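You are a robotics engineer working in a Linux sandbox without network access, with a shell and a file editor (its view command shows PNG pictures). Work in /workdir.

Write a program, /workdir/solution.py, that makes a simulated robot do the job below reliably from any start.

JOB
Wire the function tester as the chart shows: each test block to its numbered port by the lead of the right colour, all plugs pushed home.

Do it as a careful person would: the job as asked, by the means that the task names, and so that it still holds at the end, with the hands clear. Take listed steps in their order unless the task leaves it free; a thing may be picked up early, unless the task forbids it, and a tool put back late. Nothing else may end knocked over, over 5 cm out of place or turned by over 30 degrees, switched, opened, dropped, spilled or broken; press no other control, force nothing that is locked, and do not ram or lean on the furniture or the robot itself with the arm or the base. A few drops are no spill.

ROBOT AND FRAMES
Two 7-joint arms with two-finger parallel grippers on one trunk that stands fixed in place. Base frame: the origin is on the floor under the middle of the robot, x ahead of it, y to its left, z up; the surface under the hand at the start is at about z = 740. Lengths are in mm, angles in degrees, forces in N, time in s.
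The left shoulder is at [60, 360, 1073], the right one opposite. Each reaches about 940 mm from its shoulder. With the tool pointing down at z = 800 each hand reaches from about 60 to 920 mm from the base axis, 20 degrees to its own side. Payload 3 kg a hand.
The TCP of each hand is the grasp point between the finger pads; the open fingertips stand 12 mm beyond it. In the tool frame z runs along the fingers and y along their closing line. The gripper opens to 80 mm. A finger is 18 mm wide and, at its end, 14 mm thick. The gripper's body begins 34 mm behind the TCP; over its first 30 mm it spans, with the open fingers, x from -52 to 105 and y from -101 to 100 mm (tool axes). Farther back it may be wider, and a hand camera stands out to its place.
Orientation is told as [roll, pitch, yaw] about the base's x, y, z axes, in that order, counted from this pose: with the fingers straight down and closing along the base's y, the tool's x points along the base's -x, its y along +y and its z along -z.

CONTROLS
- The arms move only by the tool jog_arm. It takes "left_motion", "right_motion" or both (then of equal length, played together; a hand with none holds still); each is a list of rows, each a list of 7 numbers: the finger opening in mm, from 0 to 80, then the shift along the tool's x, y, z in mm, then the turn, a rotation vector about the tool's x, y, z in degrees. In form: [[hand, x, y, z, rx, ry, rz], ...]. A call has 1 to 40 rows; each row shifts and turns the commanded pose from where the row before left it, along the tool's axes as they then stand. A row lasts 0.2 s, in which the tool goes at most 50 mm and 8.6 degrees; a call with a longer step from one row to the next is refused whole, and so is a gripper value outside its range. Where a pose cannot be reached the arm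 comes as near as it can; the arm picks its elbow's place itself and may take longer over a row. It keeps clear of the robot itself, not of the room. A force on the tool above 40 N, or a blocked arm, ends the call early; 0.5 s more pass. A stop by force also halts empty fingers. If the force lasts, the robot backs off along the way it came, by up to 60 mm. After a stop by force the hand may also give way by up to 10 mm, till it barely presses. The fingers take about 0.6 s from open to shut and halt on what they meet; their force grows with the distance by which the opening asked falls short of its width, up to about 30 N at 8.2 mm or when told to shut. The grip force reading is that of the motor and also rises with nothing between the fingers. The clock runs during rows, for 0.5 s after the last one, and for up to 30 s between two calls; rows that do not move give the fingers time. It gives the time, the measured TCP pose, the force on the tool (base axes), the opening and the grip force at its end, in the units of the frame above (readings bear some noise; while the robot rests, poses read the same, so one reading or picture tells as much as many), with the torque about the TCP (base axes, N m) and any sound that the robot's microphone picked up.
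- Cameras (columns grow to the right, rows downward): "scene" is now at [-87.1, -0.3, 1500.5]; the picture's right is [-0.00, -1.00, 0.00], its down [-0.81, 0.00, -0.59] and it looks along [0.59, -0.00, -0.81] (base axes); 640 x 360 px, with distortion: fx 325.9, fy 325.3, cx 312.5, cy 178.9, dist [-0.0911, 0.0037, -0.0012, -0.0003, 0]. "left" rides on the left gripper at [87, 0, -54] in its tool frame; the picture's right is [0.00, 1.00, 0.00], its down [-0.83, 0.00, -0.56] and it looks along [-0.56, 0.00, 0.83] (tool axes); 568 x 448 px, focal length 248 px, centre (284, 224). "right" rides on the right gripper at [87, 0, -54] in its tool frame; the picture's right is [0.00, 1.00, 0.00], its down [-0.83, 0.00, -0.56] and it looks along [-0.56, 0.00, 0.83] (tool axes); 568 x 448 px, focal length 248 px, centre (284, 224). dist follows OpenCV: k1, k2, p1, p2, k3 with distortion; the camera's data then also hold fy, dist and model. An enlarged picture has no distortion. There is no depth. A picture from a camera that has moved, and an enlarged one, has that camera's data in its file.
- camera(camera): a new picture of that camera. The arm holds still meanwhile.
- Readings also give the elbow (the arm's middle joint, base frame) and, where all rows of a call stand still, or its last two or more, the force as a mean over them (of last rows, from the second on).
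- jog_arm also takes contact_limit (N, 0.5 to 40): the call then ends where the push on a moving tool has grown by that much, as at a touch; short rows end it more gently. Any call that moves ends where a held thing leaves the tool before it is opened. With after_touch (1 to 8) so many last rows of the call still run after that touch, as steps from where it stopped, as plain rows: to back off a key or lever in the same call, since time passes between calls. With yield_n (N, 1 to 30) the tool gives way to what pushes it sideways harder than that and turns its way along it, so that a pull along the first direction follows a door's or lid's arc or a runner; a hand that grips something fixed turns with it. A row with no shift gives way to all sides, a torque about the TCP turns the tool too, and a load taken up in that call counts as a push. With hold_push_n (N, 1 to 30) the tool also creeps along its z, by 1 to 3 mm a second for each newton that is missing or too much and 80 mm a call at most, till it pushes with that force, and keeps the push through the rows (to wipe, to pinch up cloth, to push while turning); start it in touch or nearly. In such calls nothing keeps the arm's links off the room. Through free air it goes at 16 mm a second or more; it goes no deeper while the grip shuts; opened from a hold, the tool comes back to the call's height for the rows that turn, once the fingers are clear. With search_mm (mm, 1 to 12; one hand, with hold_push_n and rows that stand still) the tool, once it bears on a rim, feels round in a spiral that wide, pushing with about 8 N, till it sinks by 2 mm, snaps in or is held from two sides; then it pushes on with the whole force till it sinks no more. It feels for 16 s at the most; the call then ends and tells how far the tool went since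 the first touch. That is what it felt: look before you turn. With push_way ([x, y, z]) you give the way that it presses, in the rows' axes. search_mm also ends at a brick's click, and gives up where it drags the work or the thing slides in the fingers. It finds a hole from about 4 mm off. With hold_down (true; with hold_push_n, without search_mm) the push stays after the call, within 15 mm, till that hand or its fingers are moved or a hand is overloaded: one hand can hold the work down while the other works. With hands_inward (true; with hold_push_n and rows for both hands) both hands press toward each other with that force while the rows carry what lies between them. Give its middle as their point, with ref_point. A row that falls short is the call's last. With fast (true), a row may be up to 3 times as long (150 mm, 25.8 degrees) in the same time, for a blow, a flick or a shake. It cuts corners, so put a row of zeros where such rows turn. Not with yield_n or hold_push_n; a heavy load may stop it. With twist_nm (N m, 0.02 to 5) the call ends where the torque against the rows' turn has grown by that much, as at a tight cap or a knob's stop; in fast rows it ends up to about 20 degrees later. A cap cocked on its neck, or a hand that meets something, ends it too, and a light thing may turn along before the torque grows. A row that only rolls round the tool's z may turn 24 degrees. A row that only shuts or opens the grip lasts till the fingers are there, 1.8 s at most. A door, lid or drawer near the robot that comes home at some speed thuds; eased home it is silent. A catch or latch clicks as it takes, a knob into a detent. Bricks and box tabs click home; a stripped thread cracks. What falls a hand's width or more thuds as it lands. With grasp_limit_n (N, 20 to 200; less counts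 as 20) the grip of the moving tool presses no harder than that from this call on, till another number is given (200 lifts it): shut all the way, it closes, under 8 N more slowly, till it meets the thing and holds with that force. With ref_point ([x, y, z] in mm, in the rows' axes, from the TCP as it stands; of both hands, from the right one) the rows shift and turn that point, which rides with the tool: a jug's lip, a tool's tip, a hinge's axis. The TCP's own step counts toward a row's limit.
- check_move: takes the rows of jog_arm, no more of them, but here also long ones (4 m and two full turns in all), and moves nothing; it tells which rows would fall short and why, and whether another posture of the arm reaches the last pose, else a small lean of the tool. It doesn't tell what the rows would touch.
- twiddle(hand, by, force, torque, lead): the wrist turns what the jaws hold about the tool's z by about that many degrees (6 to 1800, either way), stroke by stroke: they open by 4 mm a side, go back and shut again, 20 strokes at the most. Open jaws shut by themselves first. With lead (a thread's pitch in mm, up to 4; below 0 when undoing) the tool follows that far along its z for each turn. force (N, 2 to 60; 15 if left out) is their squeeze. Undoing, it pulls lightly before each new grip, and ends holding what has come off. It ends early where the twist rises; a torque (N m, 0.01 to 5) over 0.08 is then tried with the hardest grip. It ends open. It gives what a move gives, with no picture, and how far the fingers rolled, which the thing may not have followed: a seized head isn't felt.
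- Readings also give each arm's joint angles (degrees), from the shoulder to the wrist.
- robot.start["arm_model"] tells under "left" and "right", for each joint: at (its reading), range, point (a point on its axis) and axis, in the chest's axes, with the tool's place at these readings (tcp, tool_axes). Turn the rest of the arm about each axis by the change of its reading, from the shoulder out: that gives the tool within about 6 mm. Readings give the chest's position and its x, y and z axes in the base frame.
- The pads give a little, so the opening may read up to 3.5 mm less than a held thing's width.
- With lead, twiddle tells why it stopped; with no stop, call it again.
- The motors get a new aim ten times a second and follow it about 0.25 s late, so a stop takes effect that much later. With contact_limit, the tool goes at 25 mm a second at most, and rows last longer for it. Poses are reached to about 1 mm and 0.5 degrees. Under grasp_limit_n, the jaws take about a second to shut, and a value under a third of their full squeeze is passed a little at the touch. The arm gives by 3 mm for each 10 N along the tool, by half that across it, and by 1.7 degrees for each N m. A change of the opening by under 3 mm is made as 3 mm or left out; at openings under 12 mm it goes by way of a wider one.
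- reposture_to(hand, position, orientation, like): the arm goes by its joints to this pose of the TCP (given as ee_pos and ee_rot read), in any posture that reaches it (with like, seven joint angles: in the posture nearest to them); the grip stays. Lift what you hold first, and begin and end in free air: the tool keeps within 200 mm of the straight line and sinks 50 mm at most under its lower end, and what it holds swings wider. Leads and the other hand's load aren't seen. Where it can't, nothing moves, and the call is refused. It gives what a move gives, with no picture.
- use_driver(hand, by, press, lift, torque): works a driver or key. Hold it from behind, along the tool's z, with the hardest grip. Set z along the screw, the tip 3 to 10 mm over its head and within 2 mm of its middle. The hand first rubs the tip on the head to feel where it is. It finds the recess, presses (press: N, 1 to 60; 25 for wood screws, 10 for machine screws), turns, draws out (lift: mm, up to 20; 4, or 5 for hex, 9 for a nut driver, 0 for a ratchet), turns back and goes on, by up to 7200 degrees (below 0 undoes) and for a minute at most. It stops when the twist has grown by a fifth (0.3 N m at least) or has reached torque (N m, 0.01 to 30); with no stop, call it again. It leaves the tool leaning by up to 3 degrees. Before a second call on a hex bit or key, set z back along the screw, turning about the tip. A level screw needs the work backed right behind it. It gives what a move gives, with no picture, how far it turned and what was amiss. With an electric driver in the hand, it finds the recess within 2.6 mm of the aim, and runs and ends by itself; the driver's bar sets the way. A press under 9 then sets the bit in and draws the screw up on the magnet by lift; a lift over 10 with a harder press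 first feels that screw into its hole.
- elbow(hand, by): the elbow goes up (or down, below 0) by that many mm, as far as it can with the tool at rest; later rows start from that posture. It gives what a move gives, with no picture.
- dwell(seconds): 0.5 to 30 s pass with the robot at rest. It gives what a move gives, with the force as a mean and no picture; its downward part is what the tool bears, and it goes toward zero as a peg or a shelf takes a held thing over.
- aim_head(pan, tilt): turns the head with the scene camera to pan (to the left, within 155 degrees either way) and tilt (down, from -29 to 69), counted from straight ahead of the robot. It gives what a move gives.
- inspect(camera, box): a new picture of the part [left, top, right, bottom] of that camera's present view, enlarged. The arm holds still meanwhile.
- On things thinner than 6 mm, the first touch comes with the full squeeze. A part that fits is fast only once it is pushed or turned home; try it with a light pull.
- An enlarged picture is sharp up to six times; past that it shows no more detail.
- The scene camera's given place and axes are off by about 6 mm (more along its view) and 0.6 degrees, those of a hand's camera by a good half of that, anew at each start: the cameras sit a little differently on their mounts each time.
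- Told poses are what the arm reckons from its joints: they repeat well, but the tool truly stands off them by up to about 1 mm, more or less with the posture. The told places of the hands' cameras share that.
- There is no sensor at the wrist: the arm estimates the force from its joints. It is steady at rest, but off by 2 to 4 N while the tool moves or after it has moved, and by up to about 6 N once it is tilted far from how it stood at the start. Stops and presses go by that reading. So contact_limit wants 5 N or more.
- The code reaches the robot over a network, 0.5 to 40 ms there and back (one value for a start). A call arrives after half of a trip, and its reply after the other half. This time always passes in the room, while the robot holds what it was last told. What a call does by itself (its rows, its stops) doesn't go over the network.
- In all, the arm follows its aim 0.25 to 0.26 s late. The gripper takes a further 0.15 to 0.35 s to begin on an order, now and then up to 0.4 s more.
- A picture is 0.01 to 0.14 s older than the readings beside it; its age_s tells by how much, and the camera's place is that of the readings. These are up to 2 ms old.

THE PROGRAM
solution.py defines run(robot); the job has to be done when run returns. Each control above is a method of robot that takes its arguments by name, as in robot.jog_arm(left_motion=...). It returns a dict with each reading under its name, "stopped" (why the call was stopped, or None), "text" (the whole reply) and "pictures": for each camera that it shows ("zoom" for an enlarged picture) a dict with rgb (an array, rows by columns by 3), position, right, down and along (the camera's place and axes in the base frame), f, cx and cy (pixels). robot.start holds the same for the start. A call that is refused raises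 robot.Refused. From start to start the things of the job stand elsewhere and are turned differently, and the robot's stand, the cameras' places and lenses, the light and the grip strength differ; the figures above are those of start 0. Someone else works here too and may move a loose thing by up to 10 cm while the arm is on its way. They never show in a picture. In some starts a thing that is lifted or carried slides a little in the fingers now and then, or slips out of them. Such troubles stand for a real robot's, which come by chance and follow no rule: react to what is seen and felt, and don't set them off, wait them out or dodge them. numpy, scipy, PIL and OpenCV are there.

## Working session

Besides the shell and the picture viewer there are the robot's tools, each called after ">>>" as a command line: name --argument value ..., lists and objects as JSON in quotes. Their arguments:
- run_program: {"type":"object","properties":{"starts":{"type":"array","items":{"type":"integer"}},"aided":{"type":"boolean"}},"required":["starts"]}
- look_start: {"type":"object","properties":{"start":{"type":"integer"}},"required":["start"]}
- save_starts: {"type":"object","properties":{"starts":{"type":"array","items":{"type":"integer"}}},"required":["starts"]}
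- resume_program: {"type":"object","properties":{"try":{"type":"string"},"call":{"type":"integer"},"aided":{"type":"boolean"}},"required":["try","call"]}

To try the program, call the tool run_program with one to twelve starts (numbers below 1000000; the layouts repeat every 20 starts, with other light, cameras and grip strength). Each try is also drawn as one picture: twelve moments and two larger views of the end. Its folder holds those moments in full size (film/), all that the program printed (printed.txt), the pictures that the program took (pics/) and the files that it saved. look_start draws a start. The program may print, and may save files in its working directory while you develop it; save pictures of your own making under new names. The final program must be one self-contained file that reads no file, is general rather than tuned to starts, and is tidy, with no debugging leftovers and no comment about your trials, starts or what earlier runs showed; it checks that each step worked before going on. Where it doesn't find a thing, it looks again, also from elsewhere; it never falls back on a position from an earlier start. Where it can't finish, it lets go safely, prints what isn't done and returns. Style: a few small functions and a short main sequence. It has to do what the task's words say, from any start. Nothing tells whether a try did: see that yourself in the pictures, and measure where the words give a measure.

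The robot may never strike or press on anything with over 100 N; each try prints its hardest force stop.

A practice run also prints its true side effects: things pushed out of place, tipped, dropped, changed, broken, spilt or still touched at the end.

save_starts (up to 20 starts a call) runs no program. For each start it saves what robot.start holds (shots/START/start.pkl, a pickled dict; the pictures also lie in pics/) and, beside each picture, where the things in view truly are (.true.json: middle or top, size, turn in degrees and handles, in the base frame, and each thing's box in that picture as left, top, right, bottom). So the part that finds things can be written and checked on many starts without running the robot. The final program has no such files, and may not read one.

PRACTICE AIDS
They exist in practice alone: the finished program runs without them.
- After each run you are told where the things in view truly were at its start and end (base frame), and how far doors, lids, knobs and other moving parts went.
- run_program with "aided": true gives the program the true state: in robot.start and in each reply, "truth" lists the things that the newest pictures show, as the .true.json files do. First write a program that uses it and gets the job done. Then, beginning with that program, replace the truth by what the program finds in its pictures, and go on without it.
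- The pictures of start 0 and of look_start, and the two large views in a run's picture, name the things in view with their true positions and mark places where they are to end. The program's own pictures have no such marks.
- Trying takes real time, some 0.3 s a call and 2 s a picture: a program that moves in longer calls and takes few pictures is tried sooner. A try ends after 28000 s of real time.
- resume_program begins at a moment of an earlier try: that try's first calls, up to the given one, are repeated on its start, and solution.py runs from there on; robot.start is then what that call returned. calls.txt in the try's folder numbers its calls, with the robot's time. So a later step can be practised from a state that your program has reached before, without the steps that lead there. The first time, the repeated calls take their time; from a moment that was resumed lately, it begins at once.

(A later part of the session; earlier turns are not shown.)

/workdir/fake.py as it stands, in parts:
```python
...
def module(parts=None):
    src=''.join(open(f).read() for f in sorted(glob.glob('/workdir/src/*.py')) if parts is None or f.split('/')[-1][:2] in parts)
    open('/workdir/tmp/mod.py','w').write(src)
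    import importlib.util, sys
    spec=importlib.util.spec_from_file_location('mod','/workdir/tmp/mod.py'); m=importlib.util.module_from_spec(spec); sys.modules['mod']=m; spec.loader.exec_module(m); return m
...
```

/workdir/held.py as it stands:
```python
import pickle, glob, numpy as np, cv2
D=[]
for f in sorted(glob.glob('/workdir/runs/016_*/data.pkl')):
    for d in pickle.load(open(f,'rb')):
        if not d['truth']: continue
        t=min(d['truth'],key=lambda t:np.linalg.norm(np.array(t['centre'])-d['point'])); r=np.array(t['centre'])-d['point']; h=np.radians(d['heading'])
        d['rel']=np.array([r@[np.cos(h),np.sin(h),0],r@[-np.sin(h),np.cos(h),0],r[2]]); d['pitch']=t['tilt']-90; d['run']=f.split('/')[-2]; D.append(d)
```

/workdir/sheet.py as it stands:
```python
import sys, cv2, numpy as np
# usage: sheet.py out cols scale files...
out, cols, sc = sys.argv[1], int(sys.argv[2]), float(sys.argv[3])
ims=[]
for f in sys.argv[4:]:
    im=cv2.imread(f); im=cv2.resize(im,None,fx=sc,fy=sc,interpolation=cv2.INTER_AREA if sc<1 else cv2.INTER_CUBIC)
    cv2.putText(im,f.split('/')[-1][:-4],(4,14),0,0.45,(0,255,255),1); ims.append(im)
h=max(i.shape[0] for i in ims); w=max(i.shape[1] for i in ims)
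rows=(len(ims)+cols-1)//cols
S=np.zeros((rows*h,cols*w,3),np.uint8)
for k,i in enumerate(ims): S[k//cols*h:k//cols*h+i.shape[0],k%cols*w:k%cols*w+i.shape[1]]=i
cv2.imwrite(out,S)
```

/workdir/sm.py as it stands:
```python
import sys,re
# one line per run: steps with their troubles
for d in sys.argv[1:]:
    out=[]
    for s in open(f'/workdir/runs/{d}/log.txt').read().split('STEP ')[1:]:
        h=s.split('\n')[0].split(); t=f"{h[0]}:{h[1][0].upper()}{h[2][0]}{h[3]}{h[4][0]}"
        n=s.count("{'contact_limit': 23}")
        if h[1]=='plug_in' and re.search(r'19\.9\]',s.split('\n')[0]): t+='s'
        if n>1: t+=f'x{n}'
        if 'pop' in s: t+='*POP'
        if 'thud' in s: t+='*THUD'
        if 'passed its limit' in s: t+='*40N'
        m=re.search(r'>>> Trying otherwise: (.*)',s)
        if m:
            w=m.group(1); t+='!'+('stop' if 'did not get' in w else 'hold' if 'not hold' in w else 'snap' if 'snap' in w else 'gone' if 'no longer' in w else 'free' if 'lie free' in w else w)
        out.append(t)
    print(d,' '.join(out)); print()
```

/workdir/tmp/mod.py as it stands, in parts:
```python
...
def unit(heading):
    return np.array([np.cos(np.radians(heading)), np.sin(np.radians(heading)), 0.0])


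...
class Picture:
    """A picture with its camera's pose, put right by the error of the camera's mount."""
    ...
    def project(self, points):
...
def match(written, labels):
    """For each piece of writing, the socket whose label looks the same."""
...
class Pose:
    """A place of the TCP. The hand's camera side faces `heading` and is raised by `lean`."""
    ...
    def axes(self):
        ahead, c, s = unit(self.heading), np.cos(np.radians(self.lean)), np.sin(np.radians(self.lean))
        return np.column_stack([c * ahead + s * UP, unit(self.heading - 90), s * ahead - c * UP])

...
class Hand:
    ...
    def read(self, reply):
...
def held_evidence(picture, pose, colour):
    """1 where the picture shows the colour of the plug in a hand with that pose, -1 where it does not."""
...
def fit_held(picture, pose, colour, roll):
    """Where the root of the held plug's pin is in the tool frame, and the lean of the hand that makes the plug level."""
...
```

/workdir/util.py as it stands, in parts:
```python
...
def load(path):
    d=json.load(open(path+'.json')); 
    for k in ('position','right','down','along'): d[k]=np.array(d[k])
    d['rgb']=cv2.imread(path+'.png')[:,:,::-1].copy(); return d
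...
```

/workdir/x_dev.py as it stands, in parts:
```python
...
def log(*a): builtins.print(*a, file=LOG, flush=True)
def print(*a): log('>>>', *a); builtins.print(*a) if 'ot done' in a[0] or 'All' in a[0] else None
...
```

>>> run_program --starts '[7,100,102,119,115,116,111,109]' --aided true

```text
start 7: the program ran to its end; ended at 2087 s after 1343 calls; force stops 1, the hardest at 47 N; side effects: none; picture: runs/017_start7/film.png
truly, at the start (base frame, mm): red lead middle [512.0, -74.0, 743.0]; red plug middle [498.0, 201.0, 747.0], turned -87.0 degrees; red plug middle [522.0, -350.0, 747.0], turned -95.0 degrees; blue lead middle [396.0, -88.0, 743.0]; blue plug middle [430.0, 186.0, 747.0], turned -96.0 degrees; blue plug middle [367.0, -362.0, 747.0], turned -91.0 degrees; yellow lead middle [556.0, -24.0, 743.0]; yellow plug middle [568.0, 162.0, 747.0], turned -105.0 degrees; yellow plug middle [540.0, -209.0, 747.0], turned -82.0 degrees; green lead middle [443.0, -223.0, 743.0]; green plug middle [433.0, -8.0, 747.0], turned -86.0 degrees; green plug middle [458.0, -438.0, 747.0], turned -91.0 degrees; white lead middle [472.0, -59.0, 743.0]; white plug middle [464.0, 167.0, 747.0], turned -89.0 degrees; white plug middle [474.0, -285.0, 747.0], turned -82.0 degrees
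truly, at the end (base frame, mm): red lead middle [504.0, 107.0, 758.0]; red plug middle [608.0, 305.0, 780.0], turned -89.0 degrees; red plug middle [608.0, -35.0, 780.0], turned 154.0 degrees; blue lead middle [495.0, 36.0, 754.0]; blue plug middle [608.0, 210.0, 780.0], turned 0.0 degrees; blue plug middle [608.0, -125.0, 780.0], turned 112.0 degrees; yellow lead middle [512.0, 66.0, 762.0]; yellow plug middle [608.0, 115.0, 780.0], turned 5.0 degrees; yellow plug middle [608.0, 10.0, 780.0], turned -121.0 degrees; green lead middle [507.0, -184.0, 759.0]; green plug middle [608.0, -80.0, 780.0], turned -71.0 degrees; green plug middle [607.0, -295.0, 780.0], turned -146.0 degrees; white lead middle [540.0, -318.0, 773.0]; white plug middle [608.0, -410.0, 779.0], turned 90.0 degrees; white plug middle [608.0, -170.0, 780.0], turned -73.0 degrees
All leads are plugged in as the chart shows.

start 100: the program ran to its end; ended at 3656 s after 2376 calls; force stops 0; side effects: none; picture: runs/017_start100/film.png
truly, at the start (base frame, mm): red lead middle [459.0, 39.0, 743.0]; red plug middle [466.0, 315.0, 747.0], turned -91.0 degrees; red plug middle [447.0, -236.0, 747.0], turned -99.0 degrees; blue lead middle [281.0, 70.0, 743.0]; blue plug middle [282.0, 346.0, 747.0], turned -89.0 degrees; blue plug middle [284.0, -206.0, 747.0], turned -84.0 degrees; yellow lead middle [505.0, 115.0, 743.0]; yellow plug middle [512.0, 301.0, 747.0], turned -103.0 degrees; yellow plug middle [494.0, -70.0, 747.0], turned -81.0 degrees; green lead middle [424.0, -154.0, 743.0]; green plug middle [439.0, 61.0, 747.0], turned 80.0 degrees; green plug middle [411.0, -370.0, 747.0], turned -134.0 degrees; white lead middle [375.0, 10.0, 743.0]; white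 plug middle [336.0, 232.0, 747.0], turned 103.0 degrees; white plug middle [409.0, -213.0, 747.0], turned 96.0 degrees; wiring chart middle [782.0, 126.0, 906.0], turned -86.0 degrees
truly, at the end (base frame, mm): red lead middle [422.0, 204.0, 761.0]; red plug middle [508.0, 405.0, 780.0], turned -55.0 degrees; red plug middle [508.0, 65.0, 780.0], turned 90.0 degrees; blue lead middle [393.0, 134.0, 754.0]; blue plug middle [508.0, 310.0, 780.0], turned -63.0 degrees; blue plug middle [508.0, -25.0, 780.0], turned -134.0 degrees; yellow lead middle [415.0, 158.0, 757.0]; yellow plug middle [508.0, 215.0, 779.0], turned 11.0 degrees; yellow plug middle [508.0, 110.0, 780.0], turned 180.0 degrees; green lead middle [447.0, -112.0, 759.0]; green plug middle [508.0, -195.0, 780.0], turned -64.0 degrees; green plug middle [508.0, 20.0, 780.0], turned -74.0 degrees; white lead middle [397.0, -168.0, 755.0]; white plug middle [420.0, -70.0, 752.0], turned -94.0 degrees; white plug middle [508.0, -310.0, 780.0], turned -66.0 degrees
Not done: too many steps have failed.

start 102: the program ran to its end; ended at 1068 s after 676 calls; force stops 0; side effects: none; picture: runs/017_start102/film.png
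truly, at the start (base frame, mm): red lead middle [421.0, -88.0, 743.0]; red plug middle [404.0, 187.0, 747.0], turned -86.0 degrees; red plug middle [433.0, -364.0, 747.0], turned -94.0 degrees; blue lead middle [281.0, 104.0, 743.0]; blue plug middle [283.0, 380.0, 747.0], turned -89.0 degrees; blue plug middle [285.0, -172.0, 747.0], turned -84.0 degrees; yellow lead middle [456.0, 12.0, 743.0]; yellow plug middle [460.0, 198.0, 747.0], turned -102.0 degrees; yellow plug middle [448.0, -174.0, 747.0], turned -80.0 degrees; green lead middle [320.0, 13.0, 743.0]; green plug middle [302.0, 228.0, 747.0], turned -84.0 degrees; green plug middle [343.0, -202.0, 747.0], turned -89.0 degrees; white lead middle [378.0, -18.0, 743.0]; white plug middle [364.0, 207.0, 747.0], turned -87.0 degrees; white plug middle [387.0, -244.0, 747.0], turned -80.0 degrees; wiring chart middle [767.0, -86.0, 906.0], turned -92.0 degrees
truly, at the end (base frame, mm): red lead middle [408.0, 153.0, 756.0]; red plug middle [508.0, 355.0, 779.0], turned -89.0 degrees; red plug middle [508.0, 15.0, 780.0], turned -80.0 degrees; blue lead middle [390.0, 94.0, 755.0]; blue plug middle [508.0, 260.0, 780.0], turned 10.0 degrees; blue plug middle [508.0, -75.0, 780.0], turned 173.0 degrees; yellow lead middle [414.0, 112.0, 761.0]; yellow plug middle [508.0, 165.0, 780.0], turned -88.0 degrees; yellow plug middle [508.0, 60.0, 780.0], turned 132.0 degrees; green lead middle [412.0, -122.0, 758.0]; green plug middle [508.0, -30.0, 780.0], turned 49.0 degrees; green plug middle [508.0, -245.0, 780.0], turned 79.0 degrees; white lead middle [349.0, -255.0, 748.0]; white plug middle [437.0, -128.0, 748.0], turned 155.0 degrees; white plug middle [343.0, -458.0, 748.0], turned -78.0 degrees
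Not done: no hand can get at a loose lead.

start 119: the program ran to its end; ended at 2602 s after 1553 calls; force stops 2, the hardest at 40 N; side effects: none; picture: runs/017_start119/film.png
truly, at the start (base frame, mm): red lead middle [517.0, 7.0, 743.0]; red plug middle [501.0, 282.0, 747.0], turned -86.0 degrees; red plug middle [527.0, -269.0, 747.0], turned -94.0 degrees; blue lead middle [341.0, 49.0, 743.0]; blue plug middle [374.0, 322.0, 747.0], turned -95.0 degrees; blue plug middle [314.0, -226.0, 747.0], turned -90.0 degrees; yellow lead middle [555.0, -1.0, 743.0]; yellow plug middle [543.0, 185.0, 747.0], turned -97.0 degrees; yellow plug middle [564.0, -186.0, 747.0], turned -75.0 degrees; green lead middle [450.0, -101.0, 743.0]; green plug middle [445.0, 115.0, 747.0], turned -88.0 degrees; green plug middle [459.0, -316.0, 747.0], turned -92.0 degrees; white lead middle [407.0, -23.0, 743.0]; white plug middle [409.0, 202.0, 747.0], turned -91.0 degrees; white plug middle [401.0, -249.0, 747.0], turned -84.0 degrees; wiring chart middle [810.0, 18.0, 906.0], turned -90.0 degrees
truly, at the end (base frame, mm): red lead middle [460.0, 204.0, 757.0]; red plug middle [558.0, 405.0, 780.0], turned -90.0 degrees; red plug middle [558.0, 65.0, 780.0], turned -151.0 degrees; blue lead middle [450.0, 123.0, 754.0]; blue plug middle [558.0, 310.0, 780.0], turned 83.0 degrees; blue plug middle [558.0, -25.0, 780.0], turned 154.0 degrees; yellow lead middle [504.0, 111.0, 765.0]; yellow plug middle [558.0, 215.0, 780.0], turned -94.0 degrees; yellow plug middle [558.0, 110.0, 780.0], turned 173.0 degrees; green lead middle [505.0, -36.0, 756.0]; green plug middle [558.0, 20.0, 780.0], turned -53.0 degrees; green plug middle [558.0, -193.0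, 780.0], turned 123.0 degrees; white lead middle [399.0, -215.0, 751.0]; white plug middle [408.0, -37.0, 748.0], turned 43.0 degrees; white plug middle [558.0, -310.0, 780.0], turned 151.0 degrees
Not done: too many steps have failed.

start 115: the program ran to its end; ended at 942 s after 577 calls; force stops 0; side effects: none; picture: runs/017_start115/film.png
truly, at the start (base frame, mm): red lead middle [453.0, 68.0, 743.0]; red plug middle [480.0, 342.0, 747.0], turned -95.0 degrees; red plug middle [421.0, -206.0, 747.0], turned -103.0 degrees; blue lead middle [285.0, 36.0, 743.0]; blue plug middle [294.0, 312.0, 747.0], turned 89.0 degrees; blue plug middle [286.0, -240.0, 747.0], turned 88.0 degrees; yellow lead middle [474.0, 84.0, 743.0]; yellow plug middle [492.0, 268.0, 747.0], turned -106.0 degrees; yellow plug middle [453.0, -101.0, 747.0], turned -84.0 degrees; green lead middle [308.0, 26.0, 743.0]; green plug middle [304.0, 242.0, 747.0], turned 159.0 degrees; green plug middle [318.0, -189.0, 747.0], turned -75.0 degrees; white lead middle [332.0, 112.0, 744.0]; white plug middle [356.0, 337.0, 747.0], turned -103.0 degrees; white plug middle [302.0, -111.0, 748.0], turned -98.0 degrees; wiring chart middle [801.0, 113.0, 906.0], turned -94.0 degrees
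truly, at the end (base frame, mm): red lead middle [408.0, 273.0, 773.0]; red plug middle [508.0, 455.0, 780.0], turned 10.0 degrees; red plug middle [508.0, 115.0, 780.0], turned 90.0 degrees; blue lead middle [395.0, 182.0, 767.0]; blue plug middle [508.0, 360.0, 780.0], turned -72.0 degrees; blue plug middle [508.0, 25.0, 780.0], turned 37.0 degrees; yellow lead middle [437.0, 207.0, 761.0]; yellow plug middle [508.0, 265.0, 780.0], turned 90.0 degrees; yellow plug middle [508.0, 160.0, 780.0], turned -90.0 degrees; green lead middle [408.0, -34.0, 756.0]; green plug middle [508.0, 70.0, 780.0], turned 62.0 degrees; green plug middle [508.0, -145.0, 780.0], turned 150.0 degrees; white lead middle [422.0, -117.0, 756.0]; white plug middle [448.0, -6.0, 750.0], turned -165.0 degrees; white plug middle [508.0, -260.0, 780.0], turned -135.0 degrees
Not done: no hand can get at a loose lead.

start 116: the program ran to its end; ended at 1112 s after 680 calls; force stops 0; side effects: none; picture: runs/017_start116/film.png
truly, at the start (base frame, mm): red lead middle [535.0, -2.0, 743.0]; red plug middle [539.0, 274.0, 747.0], turned -91.0 degrees; red plug middle [526.0, -278.0, 747.0], turned -97.0 degrees; blue lead middle [354.0, 110.0, 743.0]; blue plug middle [392.0, 383.0, 747.0], turned -96.0 degrees; blue plug middle [321.0, -164.0, 747.0], turned -91.0 degrees; yellow lead middle [529.0, -2.0, 745.0]; yellow plug middle [500.0, 181.0, 747.0], turned 139.0 degrees; yellow plug middle [579.0, -181.0, 747.0], turned -67.0 degrees; green lead middle [375.0, -83.0, 743.0]; green plug middle [369.0, 133.0, 747.0], turned -88.0 degrees; green plug middle [384.0, -299.0, 747.0], turned -92.0 degrees; white lead middle [490.0, -154.0, 743.0]; white plug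 middle [496.0, 72.0, 747.0], turned 81.0 degrees; white plug middle [477.0, -379.0, 747.0], turned 76.0 degrees; wiring chart middle [833.0, -17.0, 906.0], turned -89.0 degrees
truly, at the end (base frame, mm): red lead middle [442.0, 192.0, 764.0]; red plug middle [558.0, 355.0, 780.0], turned -90.0 degrees; red plug middle [558.0, 15.0, 779.0], turned -90.0 degrees; blue lead middle [439.0, 95.0, 757.0]; blue plug middle [558.0, 260.0, 780.0], turned 75.0 degrees; blue plug middle [558.0, -75.0, 779.0], turned 177.0 degrees; yellow lead middle [461.0, 115.0, 764.0]; yellow plug middle [558.0, 165.0, 780.0], turned -111.0 degrees; yellow plug middle [558.0, 60.0, 780.0], turned -90.0 degrees; green lead middle [456.0, -135.0, 757.0]; green plug middle [558.0, -30.0, 779.0], turned -3.0 degrees; green plug middle [558.0, -245.0, 780.0], turned 119.0 degrees; white lead middle [484.0, -203.0, 758.0]; white plug middle [558.0, -120.0, 781.0], turned -168.0 degrees; white plug middle [558.0, -360.0, 780.0], turned 73.0 degrees
All leads are plugged in as the chart shows.

start 111: the program ran to its end; ended at 1621 s after 975 calls; force stops 0; side effects: none; picture: runs/017_start111/film.png
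truly, at the start (base frame, mm): red lead middle [456.0, 271.0, 743.0]; red plug middle [413.0, 543.0, 747.0], turned -84.0 degrees; red plug middle [496.0, -1.0, 747.0], turned -83.0 degrees; blue lead middle [363.0, 96.0, 743.0]; blue plug middle [306.0, 365.0, 747.0], turned -71.0 degrees; blue plug middle [426.0, -172.0, 747.0], turned -73.0 degrees; yellow lead middle [452.0, 140.0, 743.0]; yellow plug middle [464.0, 323.0, 747.0], turned 47.0 degrees; yellow plug middle [462.0, -45.0, 747.0], turned -91.0 degrees; green lead middle [316.0, 73.0, 743.0]; green plug middle [332.0, 288.0, 747.0], turned -81.0 degrees; green plug middle [307.0, -143.0, 747.0], turned -144.0 degrees; white lead middle [434.0, 52.0, 743.0]; white plug middle [388.0, 273.0, 747.0], turned -81.0 degrees; white plug middle [479.0, -169.0, 747.0], turned -74.0 degrees; stickers carton middle [823.0, 603.0, 845.0], turned -92.0 degrees
truly, at the end (base frame, mm): red lead middle [392.0, 330.0, 756.0]; red plug middle [508.0, 505.0, 780.0], turned -90.0 degrees; red plug middle [508.0, 165.0, 780.0], turned -90.0 degrees; blue lead middle [423.0, 213.0, 762.0]; blue plug middle [508.0, 410.0, 779.0], turned -149.0 degrees; blue plug middle [508.0, 75.0, 780.0], turned 90.0 degrees; yellow lead middle [420.0, 240.0, 759.0]; yellow plug middle [508.0, 315.0, 779.0], turned 6.0 degrees; yellow plug middle [508.0, 210.0, 780.0], turned 117.0 degrees; green lead middle [421.0, 36.0, 759.0]; green plug middle [508.0, 120.0, 780.0], turned 3.0 degrees; green plug middle [508.0, -95.0, 780.0], turned -67.0 degrees; white lead middle [440.0, -100.0, 775.0]; white plug middle [508.0, -210.0, 779.0], turned 90.0 degrees; white plug middle [508.0, 30.0, 780.0], turned 18.0 degrees
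All leads are plugged in as the chart shows.

start 109: the program ran to its end; ended at 2659 s after 1770 calls; force stops 1, the hardest at 40 N; side effects: none; picture: runs/017_start109/film.png
truly, at the start (base frame, mm): red lead middle [460.0, -1.0, 743.0]; red plug middle [421.0, 272.0, 747.0], turned 25.0 degrees; red plug middle [490.0, -275.0, 747.0], turned 124.0 degrees; blue lead middle [293.0, -30.0, 743.0]; blue plug middle [288.0, 246.0, 747.0], turned -83.0 degrees; blue plug middle [302.0, -306.0, 747.0], turned -74.0 degrees; yellow lead middle [466.0, 124.0, 745.0]; yellow plug middle [477.0, 310.0, 747.0], turned -142.0 degrees; yellow plug middle [452.0, -61.0, 748.0], turned -83.0 degrees; green lead middle [321.0, -19.0, 743.0]; green plug middle [334.0, 197.0, 747.0], turned -91.0 degrees; green plug middle [318.0, -234.0, 747.0], turned -69.0 degrees; white lead middle [341.0, 64.0, 744.0]; white plug middle [371.0, 288.0, 747.0], turned 82.0 degrees; white plug middle [311.0, -160.0, 748.0], turned -96.0 degrees; wiring chart middle [784.0, 194.0, 906.0], turned -83.0 degrees
truly, at the end (base frame, mm): red lead middle [409.0, 256.0, 752.0]; red plug middle [508.0, 455.0, 779.0], turned -7.0 degrees; red plug middle [508.0, 115.0, 780.0], turned -147.0 degrees; blue lead middle [404.0, 167.0, 759.0]; blue plug middle [508.0, 360.0, 780.0], turned 52.0 degrees; blue plug middle [508.0, 25.0, 780.0], turned 97.0 degrees; yellow lead middle [425.0, 240.0, 762.0]; yellow plug middle [508.0, 265.0, 780.0], turned 93.0 degrees; yellow plug middle [508.0, 160.0, 780.0], turned -90.0 degrees; green lead middle [406.0, -37.0, 757.0]; green plug middle [508.0, 70.0, 779.0], turned -47.0 degrees; green plug middle [508.0, -145.0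, 780.0], turned 116.0 degrees; white lead middle [395.0, -112.0, 757.0]; white plug middle [422.0, -21.0, 747.0], turned 89.0 degrees; white plug middle [508.0, -260.0, 780.0], turned 90.0 degrees
Not done: too many steps have failed.
```

```bash
cd /workdir && sed -i "s/'snap' if 'snap' in w/'held' if 'held back' in w else 'askew' if 'askew' in w else 'snap' if 'snap' in w/" sm.py && python3 sm.py 017_start{7,100,102,119,115,116,111,109}
```

```text
017_start7 1:Lr4r 2:Ly3r 3:Ly2r 4:Pw9rs!askew 5:Py2l 6:Py3rs 7:Pr4r 8:Pr0ls 9:Pw9r!askew 10:Pw9r!askew 11:Pb6r 12:Lw9r!hold 13:Pb1l 14:Pg8rs 15:Lw9r 16:Lw7r 17:Lw9l 18:Lw9r 19:Lw9l*THUD 20:Lg5r 21:Pg5l 22:Lw9l 23:Lw9l 24:Pw9rx5!snap 25:Pw7l!askew 26:Pw9r!askew 27:Pw7r!askew 28:Pw7r!askew 29:Lw9r 30:Pw9r!askew 31:Lw9r 32:Pw9r!askew 33:Lw9r 34:Lw9r 35:Lw9r!hold 36:Pw9r!askew 37:Lw9r 38:Lw9r!hold 39:Lw9r 40:Pw9r!askew 41:Lw9r 42:Pw9r!askew 43:Lw7r 44:Pw7rx2!askew 45:Lw7r 46:Pw7r 47:Pw9r!free 48:Pw9r!free 49:Pw9r!askew 50:Pw9r!askew 51:Pw9r!askew 52:Pw9r!askew 53:Pw9r!askew 54:Pw9r!askew 55:Pw9rx3*40N

017_start100 1:Lr0r 2:Ry3l 3:Ly3r 4:Pg8r 5:Lr4r 6:Lr0l 7:Lg5l 8:Lw9r 9:Lr0r 10:Lg5r!gone 11:Lg5l!held 12:Lg5l 13:Lg5l*POP 14:Py3r 15:Lg5l!gone 16:Py2ls!free 17:Pg5l 18:Lg8l!hold 19:Pg8r 20:Py2ls 21:Pr4rs 22:Lw9r 23:Pr0l 24:Pw9r 25:Lw7l 26:Pw7r!held 27:Pw7rsx5!snap 28:Pw7rsx5!snap 29:Lw7r!hold 30:Lw7r!hold 31:Lw7r 32:Pw7rx3!askew 33:Lw7r 34:Pb6l 35:Pb1r 36:Pw7rsx5!snap 37:Pw7rsx5!snap 38:Pw7rsx5!snap 39:Pw7rsx5!snap 40:Pw7rsx5!snap 41:Pw7rsx5!snap 42:Pw7rsx5!snap 43:Pw7rsx5!snap 44:Pw7rsx5!snap 45:Pw7rsx5!snap 46:Pw7rsx5!snap 47:Pw7rsx5!snap 48:Pw7rsx5!snap 49:Pw7rsx5!snap 50:Pw7rsx5!snap 51:Pw7rsx5!snap 52:Pw7rsx5!snap 53:Pw7rsx5!snap 54:Pw7rsx5!snap 55:Pw7rsx5!snap 56:Pw7rsx5!snap 57:Pw7rsx5!snap 58:Pw7rsx5!snap 59:Pw7rsx5!snap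 60:Pw7rsx5!snap

017_start102 1:Lr4r 2:Ly2l 3:Py2l 4:Lr0l 5:Py3ls 6:Pr4l 7:Pr0ls 8:Pw7ls!askew 9:Pw7r!askew 10:Pw9r!askew 11:Pw9r!askew 12:Pw7l!askew 13:Pw9r!askew 14:Pb6ls 15:Pb1r 16:Lw7r 17:Pg5l 18:Pg8r 19:Pw7l!askew 20:Lw9r 21:Pw9r!askew 22:Lw7r 23:Lw9r 24:Pw7l!askew 25:Pw9r!askew 26:Lw9l 27:Lw9r

017_start119 1:Lr0l 2:Lr4l 3:Ry2l 4:Ly2l 5:Ly3l 6:Pg8r 7:Ly3r 8:Pg5ls 9:Py3r 10:Py2ls 11:Pr4r 12:Pw7ls*40N!hold 13:Pw9rx5!snap 14:Pr0l 15:Pw7l!askew 16:Pw9rx5!snap 17:Pb6rs 18:Pb1l 19:Pw7r!askew 20:Pw9r!askew 21:Pw7r!askew 22:Lw9r 23:Pw9r!askew 24:Lw9r 25:Pw9rx3 26:Lw7r 27:Pw7rx5!snap 28:Lw7r*40N 29:Pw7r!askew 30:Lw7r 31:Lw7r 32:Pw7l!askew 33:Lw7r 34:Lw7r 35:Pw7l!askew 36:Lw7r 37:Lw7r 38:Lw7r 39:Pw7l!askew 40:Lw7r 41:Lw7r 42:Lw7r 43:Pw7l!askew 44:Lw7r 45:Lw7r 46:Lw7r 47:Lw7r 48:Pw7ls!askew 49:Lw7r 50:Lw7r 51:Lw7r 52:Pw7rx5!snap 53:Lw7r 54:Lw7r 55:Pw7r!askew 56:Lw7r 57:Lw7r 58:Lw7r 59:Pw7r!askew 60:Lw7r

017_start115 1:Lr4r 2:Ly3r 3:Lr0l 4:Lr0l 5:Py3l 6:Lr4l 7:Py2l 8:Pr4r 9:Pr0l 10:Pw7r!askew 11:Pw7rx5!snap 12:Pw9rs!askew 13:Lw7r!held 14:Lw7r 15:Pg5rs 16:Pg8ls 17:Pw7l!askew 18:Pw9r 19:Pb6l 20:Lb1r 21:Pb1l

017_start116 1:Lw9r 2:Lw7r 3:Rr4r 4:Lr4r 5:Ly2l 6:Ly3r 7:Lr0l 8:Pw7lx5!snap 9:Pw9rx5!snap 10:Lw7r 11:Pw7rsx5!snap 12:Pw7r 13:Pw9rx2 14:Py3rx3 15:Py2l 16:Pr4rs 17:Pr0ls 18:Pg8r 19:Lg5l 20:Pg5ls 21:Pb1l 22:Pb6r

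017_start111 1:Lb6r 2:Lw9r 3:Ry3l 4:Ly3l 5:Ly2l 6:Lr4l 7:Pw9r 8:Pr0ls 9:Pw7ls!askew 10:Pr4rsx3 11:Lg5r 12:Pw7l!askew 13:Pw7l!askew 14:Lw7l 15:Pw7l!askew 16:Lw7r 17:Pw7ls!askew 18:Lb6r 19:Lw7l!hold 20:Lw7r!held 21:Lw7r 22:Lb6r 23:Pw7ls!askew 24:Lw7l 25:Pw7l!askew 26:Lw7l 27:Lw7r!hold 28:Lw7r!hold 29:Lw7r!hold 30:Lw7r!hold 31:Lw7r*POP 32:Lw9r 33:Py3rs 34:Py2ls 35:Pg5rs 36:Pg8r 37:Pb6rx3 38:Pb1l 39:Pw7r 40:Pw9rx3

017_start109 1:Lr0l*40N 2:Ly3r 3:Ly2l 4:Lr4l 5:Py2lx3 6:Py3rs 7:Pr4r 8:Lr0r 9:Lr0r 10:Pr0l 11:Pw7rs!askew 12:Pw7rx5!snap 13:Pw9rsx5!snap 14:Pw9r 15:Pw7r!askew 16:Pg5rs 17:Pg8ls 18:Pb6l 19:Pb1l 20:Lw7r 21:Pw7rx5!snap 22:Pw7rs!askew 23:Pw7rs!askew 24:Pw7rs!askew 25:Pw7rs!askew 26:Pw7rs!askew 27:Pw7rs!askew 28:Pw7rs!askew 29:Pw7rsx5!snap 30:Pw7rs!askew 31:Pw7rs!askew 32:Pw7rs!askew 33:Pw7rs!askew 34:Pw7rs!askew 35:Pw7rs!askew 36:Pw7rs!askew 37:Pw7rs!askew 38:Pw7rs!askew 39:Pw7rs!askew 40:Pw7rs!askew 41:Pw7rs!askew 42:Pw7rs!askew 43:Pw7rs!askew 44:Pw7rsx5!snap 45:Pw7rs!askew 46:Pw7rs!askew 47:Pw7rs!askew 48:Pw7rs!askew 49:Pw7rs!askew 50:Pw7rs!askew 51:Pw7rs!askew 52:Pw7rs!askew 53:Pw7rs!askew 54:Pw7rs!askew 55:Pw7rs!askew 56:Pw7rs!askew 57:Pw7rsx3!askew 58:Pw7rs!askew 59:Pw7rs!askew 60:Pw7rs!askew
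```

```bash
cd /workdir && cat > fits.py <<'EOF'
import sys,re,glob,numpy as np
R=[]
for d in sys.argv[1:]:
    last=None;n=0;k=0
    for l in open(f'/workdir/runs/{d}/log.txt'):
        if l.startswith('STEP'): n=int(l.split()[1]); last=None
        if re.match(r'\s+\d+s ',l): last=l.split('HELD ')[1].split() if 'HELD' in l else None
        if 'FIT' in l:
            k+=1; f=l.split()
            if last: R.append((d,n,k,f[1],np.array([float(last[1]),float(last[3]),float(last[4][1:])]),np.array([float(f[2]),float(f[3]),float(f[4][1:])]),int(f[6])))
if __name__=='__main__':
  np.set_printoptions(precision=1,suppress=True)
  for c in 'rygbw':
    for roll in (0,45):
        E=np.array([r[5]-r[4] for r in R if r[3]==c and r[6]==roll])
        if len(E): print(c,roll,len(E),np.median(E,0),E.std(0),'bad',((abs(E[:,1])>2.5)|(abs(E[:,2])>5)).sum())
  for r in R:
    e=r[5]-r[4]
    if r[3]!='w' and (abs(e[1])>2.5 or abs(e[2])>5): print(r)
EOF
python3 fits.py 017_start{7,100,102,119,115,116,111,109}; python3 sheet.py tmp/a.png 4 0.6 $(for s in 7 100 102 119 115 116 111 109; do n=$(grep -m1 'STEP.*plug_in white' runs/017_start$s/log.txt | cut -d' ' -f2); ls runs/017_start$s/f$(printf %02d $n)_* | head -1; done)
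```

```text
r 0 18 [ 0.8  0.6 -1.4] [1.2 0.6 1.2] bad 0
y 0 20 [ 1.1  0.8 -0.5] [1.  0.7 1. ] bad 0
g 0 17 [ 0.8  0.2 -1.1] [1.  0.6 0.6] bad 0
b 0 18 [ 0.5  0.  -1. ] [1.  0.8 1.4] bad 1
w 0 322 [  2.4   1.6 -22.5] [12.5 14.  38.6] bad 304
w 45 12 [  0.6   1.1 -23.9] [24.9 29.9 48. ] bad 11
('017_start111', 37, 17, 'b', array([ 5.2, -8.6, 90. ]), array([ 5.9, -6.7, 83.3]), 0)ls: cannot access 'runs/017_start119/f12_*': No such file or directory
```

View /workdir/tmp/a.png

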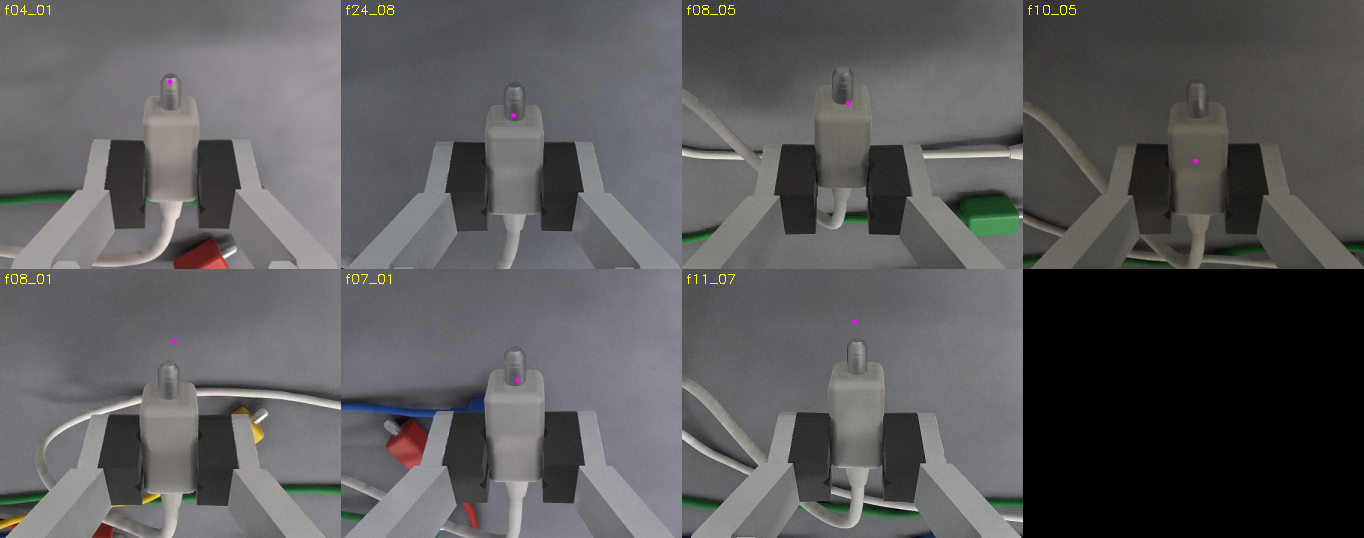

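```bash
cd /workdir && ls runs/017_start7/pics | wc -l; ls runs/017_start7/pics | sed -n 60,70p; cat > tmp/v.py <<'EOF'
import cv2,numpy as np,glob,re
rows=[]
for s in (7,100,102,119,115,116,111,109):
    L=open(f'runs/017_start{s}/log.txt').read()
    n=[int(x) for x in re.findall(r'STEP (\d+) plug_in white',L)]
    f=[g for k in n for g in sorted(glob.glob(f'runs/017_start{s}/f{k:02d}_*'))][0]
    im=cv2.imread(f)[60:,150:420].astype('f'); b=cv2.GaussianBlur(im,(0,0),2)+5
    w=np.log(b[...,2]/b[...,0]); w-=np.median(w[:60]); g=np.log(cv2.GaussianBlur(im,(0,0),1.5).mean(-1)+10)
    e=np.hypot(cv2.Sobel(g,-1,1,0),cv2.Sobel(g,-1,0,1))
    rows.append(np.vstack([im,np.dstack([128+w*700]*3),np.dstack([e*1500]*3)]))
cv2.imwrite('tmp/a.png',cv2.resize(np.hstack(rows).clip(0,255),None,fx=.8,fy=.8))
EOF
python3 tmp/v.py
```

```text
870
058_right.png
075_scene.json
075_scene.png
076_zoom.json
076_zoom.png
077_zoom.json
077_zoom.png
078_zoom.json
078_zoom.png
079_scene.json
079_scene.png[ WARN:0@0.143] global loadsave.cpp:1063 imwrite_ Unsupported depth image for selected encoder is fallbacked to CV_8U.
```

View /workdir/tmp/a.png

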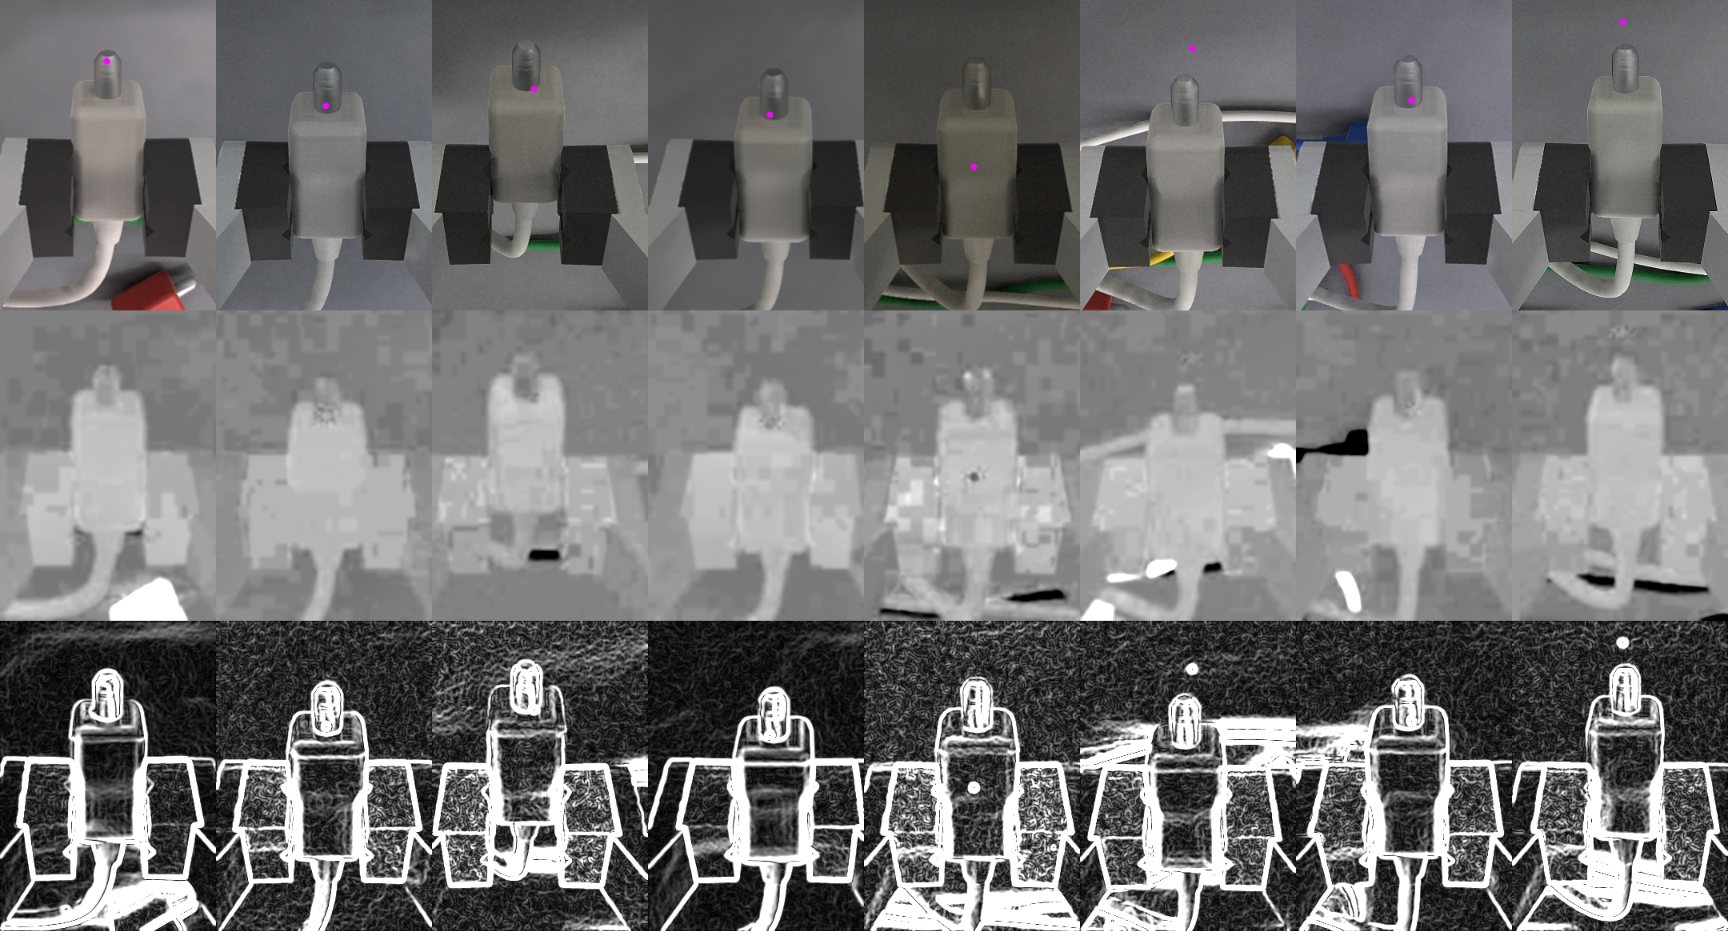

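```bash
cd /workdir && cat util.py | head -20; cat > mkheld.py <<'EOF'
import sys,re,glob,json,pickle,numpy as np
from util import load
out=[]
for d in sys.argv[1:]:
    zs=[f for f in sorted(glob.glob(f'runs/{d}/pics/*_zoom.json'),key=lambda f:int(f.split('/')[-1].split('_')[0])) if load(f[:-5])['position'][2]<1200]
    F=[];last=None
    for l in open(f'runs/{d}/log.txt'):
        if re.match(r'\s+\d+s ',l): last=l
        if 'FIT' in l: F.append((last,l.split()))
    print(d,len(zs),len(F)); seen=[]
    for z,(l,f) in zip(zs,F):
        if 'HELD' not in l: continue
        h=l.split('HELD ')[1].split(); m=re.search(r'\[ ?([-\d.]+) +([-\d.]+) +([-\d.]+) ?\] (-?\d+) (-?\d+) w',re.sub(r'\s+',' ',l))
        key=(f[1],round(float(h[1])/1.5),round(float(h[3])/1.5),int(h[4][1:])//3)
        if seen.count(key)>=1: continue
        seen.append(key)
        out.append(dict(run=d,side=l.split()[1],colour={'r':'red','y':'yellow','g':'green','b':'blue','w':'white'}[f[1]],zoom=load(z[:-5]),point=np.array([float(m[1]),float(m[2]),float(m[3])+740]),heading=float(m[4]),lean=float(m[5]),
             truth=np.array([float(h[1]),float(h[3]),float(h[4][1:])]),fit=np.array([float(f[2]),float(f[3]),float(f[4][1:])]),roll=int(f[6])))
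pickle.dump(out,open('tmp/held17.pkl','wb')); print(len(out),sum(o['colour']=='white' for o in out))
EOF
python3 mkheld.py 017_start{7,100,102,119,115,116,111,109}
```

```text
import json, numpy as np, cv2, glob, pickle
def load(path):
    d=json.load(open(path+'.json')); 
    for k in ('position','right','down','along'): d[k]=np.array(d[k])
    d['rgb']=cv2.imread(path+'.png')[:,:,::-1].copy(); return d
def ray(p,u,v):
    x,y=(u-p['cx'])/p['f'],(v-p['cy'])/p.get('fy',p['f'])
    if 'dist' in p: x,y=cv2.undistortPoints(np.array([[[x,y]]],float),np.eye(3),np.array(p['dist'],float))[0,0]
    d=p['along']+x*p['right']+y*p['down']; return d/np.linalg.norm(d)
def onz(p,u,v,z):
    d=ray(p,u,v); return p['position']+d*(z-p['position'][2])/d[2]
def onx(p,u,v,x):
    d=ray(p,u,v); return p['position']+d*(x-p['position'][0])/d[0]
def tri(obs):
    A=np.zeros((3,3));b=np.zeros(3)
    for p,u,v in obs:
        d=ray(p,u,v);M=np.eye(3)-np.outer(d,d);A+=M;b+=M@p['position']
    return np.linalg.solve(A,b)
017_start7 38 38
017_start100 150 150
017_start102 18 18
017_start119 44 44
017_start115 18 18
017_start116 28 28
017_start111 24 24
017_start109 87 87
213 146
```

```bash
cd /workdir && cat > t_white.py <<'EOF'
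import pickle,numpy as np,cv2,sys
from fake import module
from held import D as D16
m=module(); np.set_printoptions(precision=1,suppress=True,linewidth=200)
D=pickle.load(open('tmp/held17.pkl','rb'))
for d in D: d['error']=np.zeros(6)
for d in D16: d['truth']=np.array([d['rel'][0],d['rel'][2],d['pitch']+90]); d['roll']=0
def fit(d):
    pose=m.Pose(d['point'],d['heading'],d['lean']); root,level=m.fit_held(m.Picture(d['zoom'],d['error']),pose,d['colour'],d['roll'])
    w=pose.axes@root; p=pose.lean-level; c,s,_=m.unit(p)
    return np.array([w@m.unit(pose.heading)-13.5*c,w[2]-13.5*s,90+p])
bias={}
for d in D:
    if d['colour']!='white': bias.setdefault((d['run'],d['side']),[]).append(fit(d)-d['fit'])
bias={k:np.median(v,0) for k,v in bias.items()}
W=[d for d in D if d['colour']=='white' and (d['run'],d['side']) in bias]+[d for d in D16 if d['colour']=='white']
def score(name=''):
    E=np.array([fit(d)-bias.get((d['run'],d['side']),0)-d['truth'] for d in W]); bad=(abs(E[:,1])>2.5)|(abs(E[:,2])>5)
    print(name,len(E),np.median(E,0),1.48*np.median(abs(E-np.median(E,0)),0),'bad',bad.sum(),'gross',((abs(E[:,1])>5)|(abs(E[:,2])>10)).sum()); return E,bad
def show(ds):
    ims=[]
    for d in ds:
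        pic=m.Picture(d['zoom'],d['error']); e=m.held_evidence(pic,m.Pose(d['point'],d['heading'],d['lean']),d['colour'])
        ims.append(np.vstack([pic.rgb[60:,150:420,::-1],np.dstack([np.uint8(127+127*e[60:,150:420])]*3)]))
    cv2.imwrite('tmp/a.png',cv2.resize(np.hstack(ims),None,fx=.7,fy=.7))
EOF
cat > tmp/v.py <<'EOF'
from t_white import *
def make(sig,share,bright):
  def ev(picture,pose,colour):
    rgb = cv2.GaussianBlur(np.float32(picture.rgb), (0, 0), sig)
    u, v = picture.project(pose.point + 5 * m.unit(pose.heading) - 3 * m.UP).astype(int)
    ground=np.median(rgb[:120],(0,1)); rel=rgb/ground
    strength=np.minimum(rel[...,0]-rel[...,2],0.2)*(abs(rel[...,0]-rel[...,2])<0.45)+bright*np.clip(rel.min(-1)-1.1,0,None)
    plug=np.median(strength[v - 25:v + 25, u - 25:u + 25])
    e=np.clip((strength/max(plug,.02)-share)*4/(share/.45),-1,1)
    e[int(picture.project(pose.point - 26 * m.unit(pose.heading) - 8 * m.UP)[1]):] = 0
    return np.float32(e)
  return ev
if __name__=='__main__':
  for a in [(1.5,.5,0),(1.5,.5,.1),(2,.55,.1),(1.5,.4,.1)]:
    m.held_evidence=make(*a); E,bad=score(a)
  m.held_evidence=make(1.5,.5,.1); E,bad=score(); I=np.flatnonzero(bad); I=I[::max(1,len(I)//9)][:10]; show([W[i] for i in I]); print([(W[i]['run'][9:],W[i]['truth'],E[i]) for i in I])
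EOF
PYTHONPATH=. python3 tmp/v.py
```

```text
Traceback (most recent call last):
  File "/workdir/tmp/v.py", line 1, in <module>
    from t_white import *
  File "/workdir/t_white.py", line 1, in <module>
    import pickle,numpy as np,cv2,sys
ModuleNotFoundError: No module named 'cv2'
```

View /workdir/tmp/a.png

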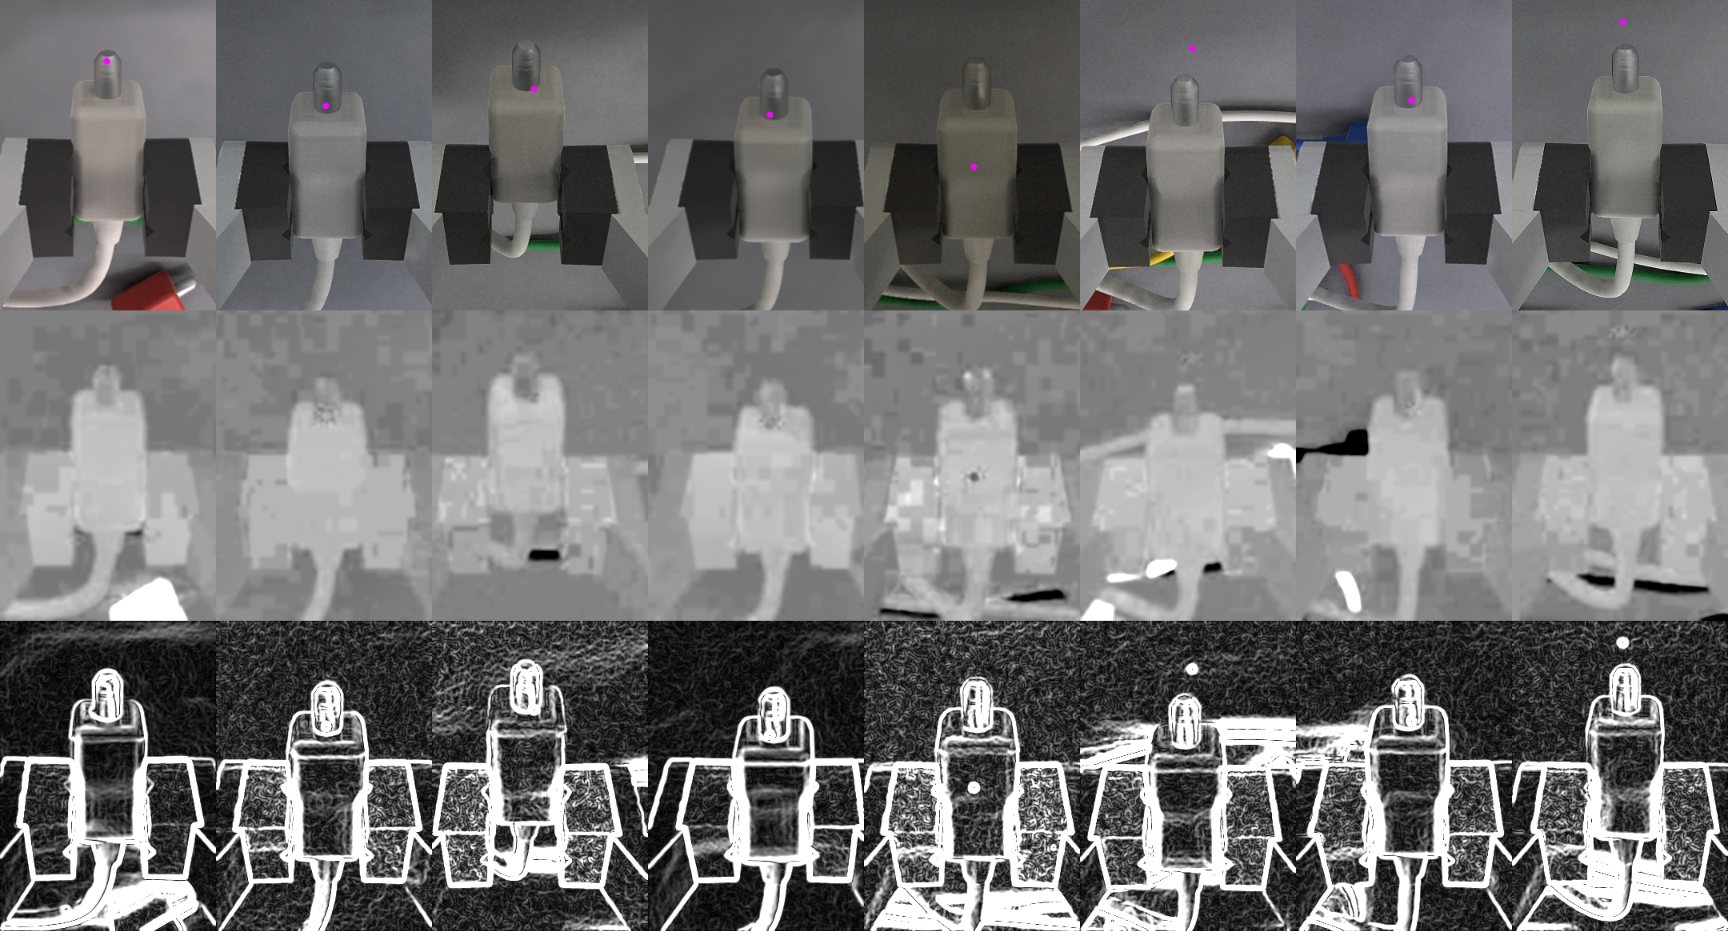

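```bash
cd /workdir && cp tmp/v.py t_w1.py && python3 t_w1.py
```

```text
(1.5, 0.5, 0) 151 [ 1.1  0.8 -1.2] [0.7 0.9 1.2] bad 4 gross 0
(1.5, 0.5, 0.1) 151 [ 0.9  0.5 -1.4] [0.8 0.9 1.3] bad 6 gross 5
(2, 0.55, 0.1) 151 [ 0.3 -0.2 -1.6] [1.  1.2 1.3] bad 12 gross 3
(1.5, 0.4, 0.1) 151 [ 1.7  1.6 -1.8] [0.8 0.8 1.5] bad 32 gross 13
 151 [ 0.9  0.5 -1.4] [0.8 0.9 1.3] bad 6 gross 5
[('102', array([ 10.1, -12.3, 100. ]), array([ 5.6, 13.3, -9.5])), ('119', array([ 7.2, -7.9, 90. ]), array([  5.5,   5.2, -24.2])), ('119', array([ 8.5, -7.8, 90. ]), array([  4.4,   3.7, -24.3])), ('119', array([10.1, -8.3, 90. ]), array([  3.8,   4.1, -23.3])), ('119', array([  8.6, -12. ,  90. ]), array([  5.2,   4.6, -23.2])), ('111', array([ 4.7,  2. , 51. ]), array([2.1, 0.5, 7.3]))]
```

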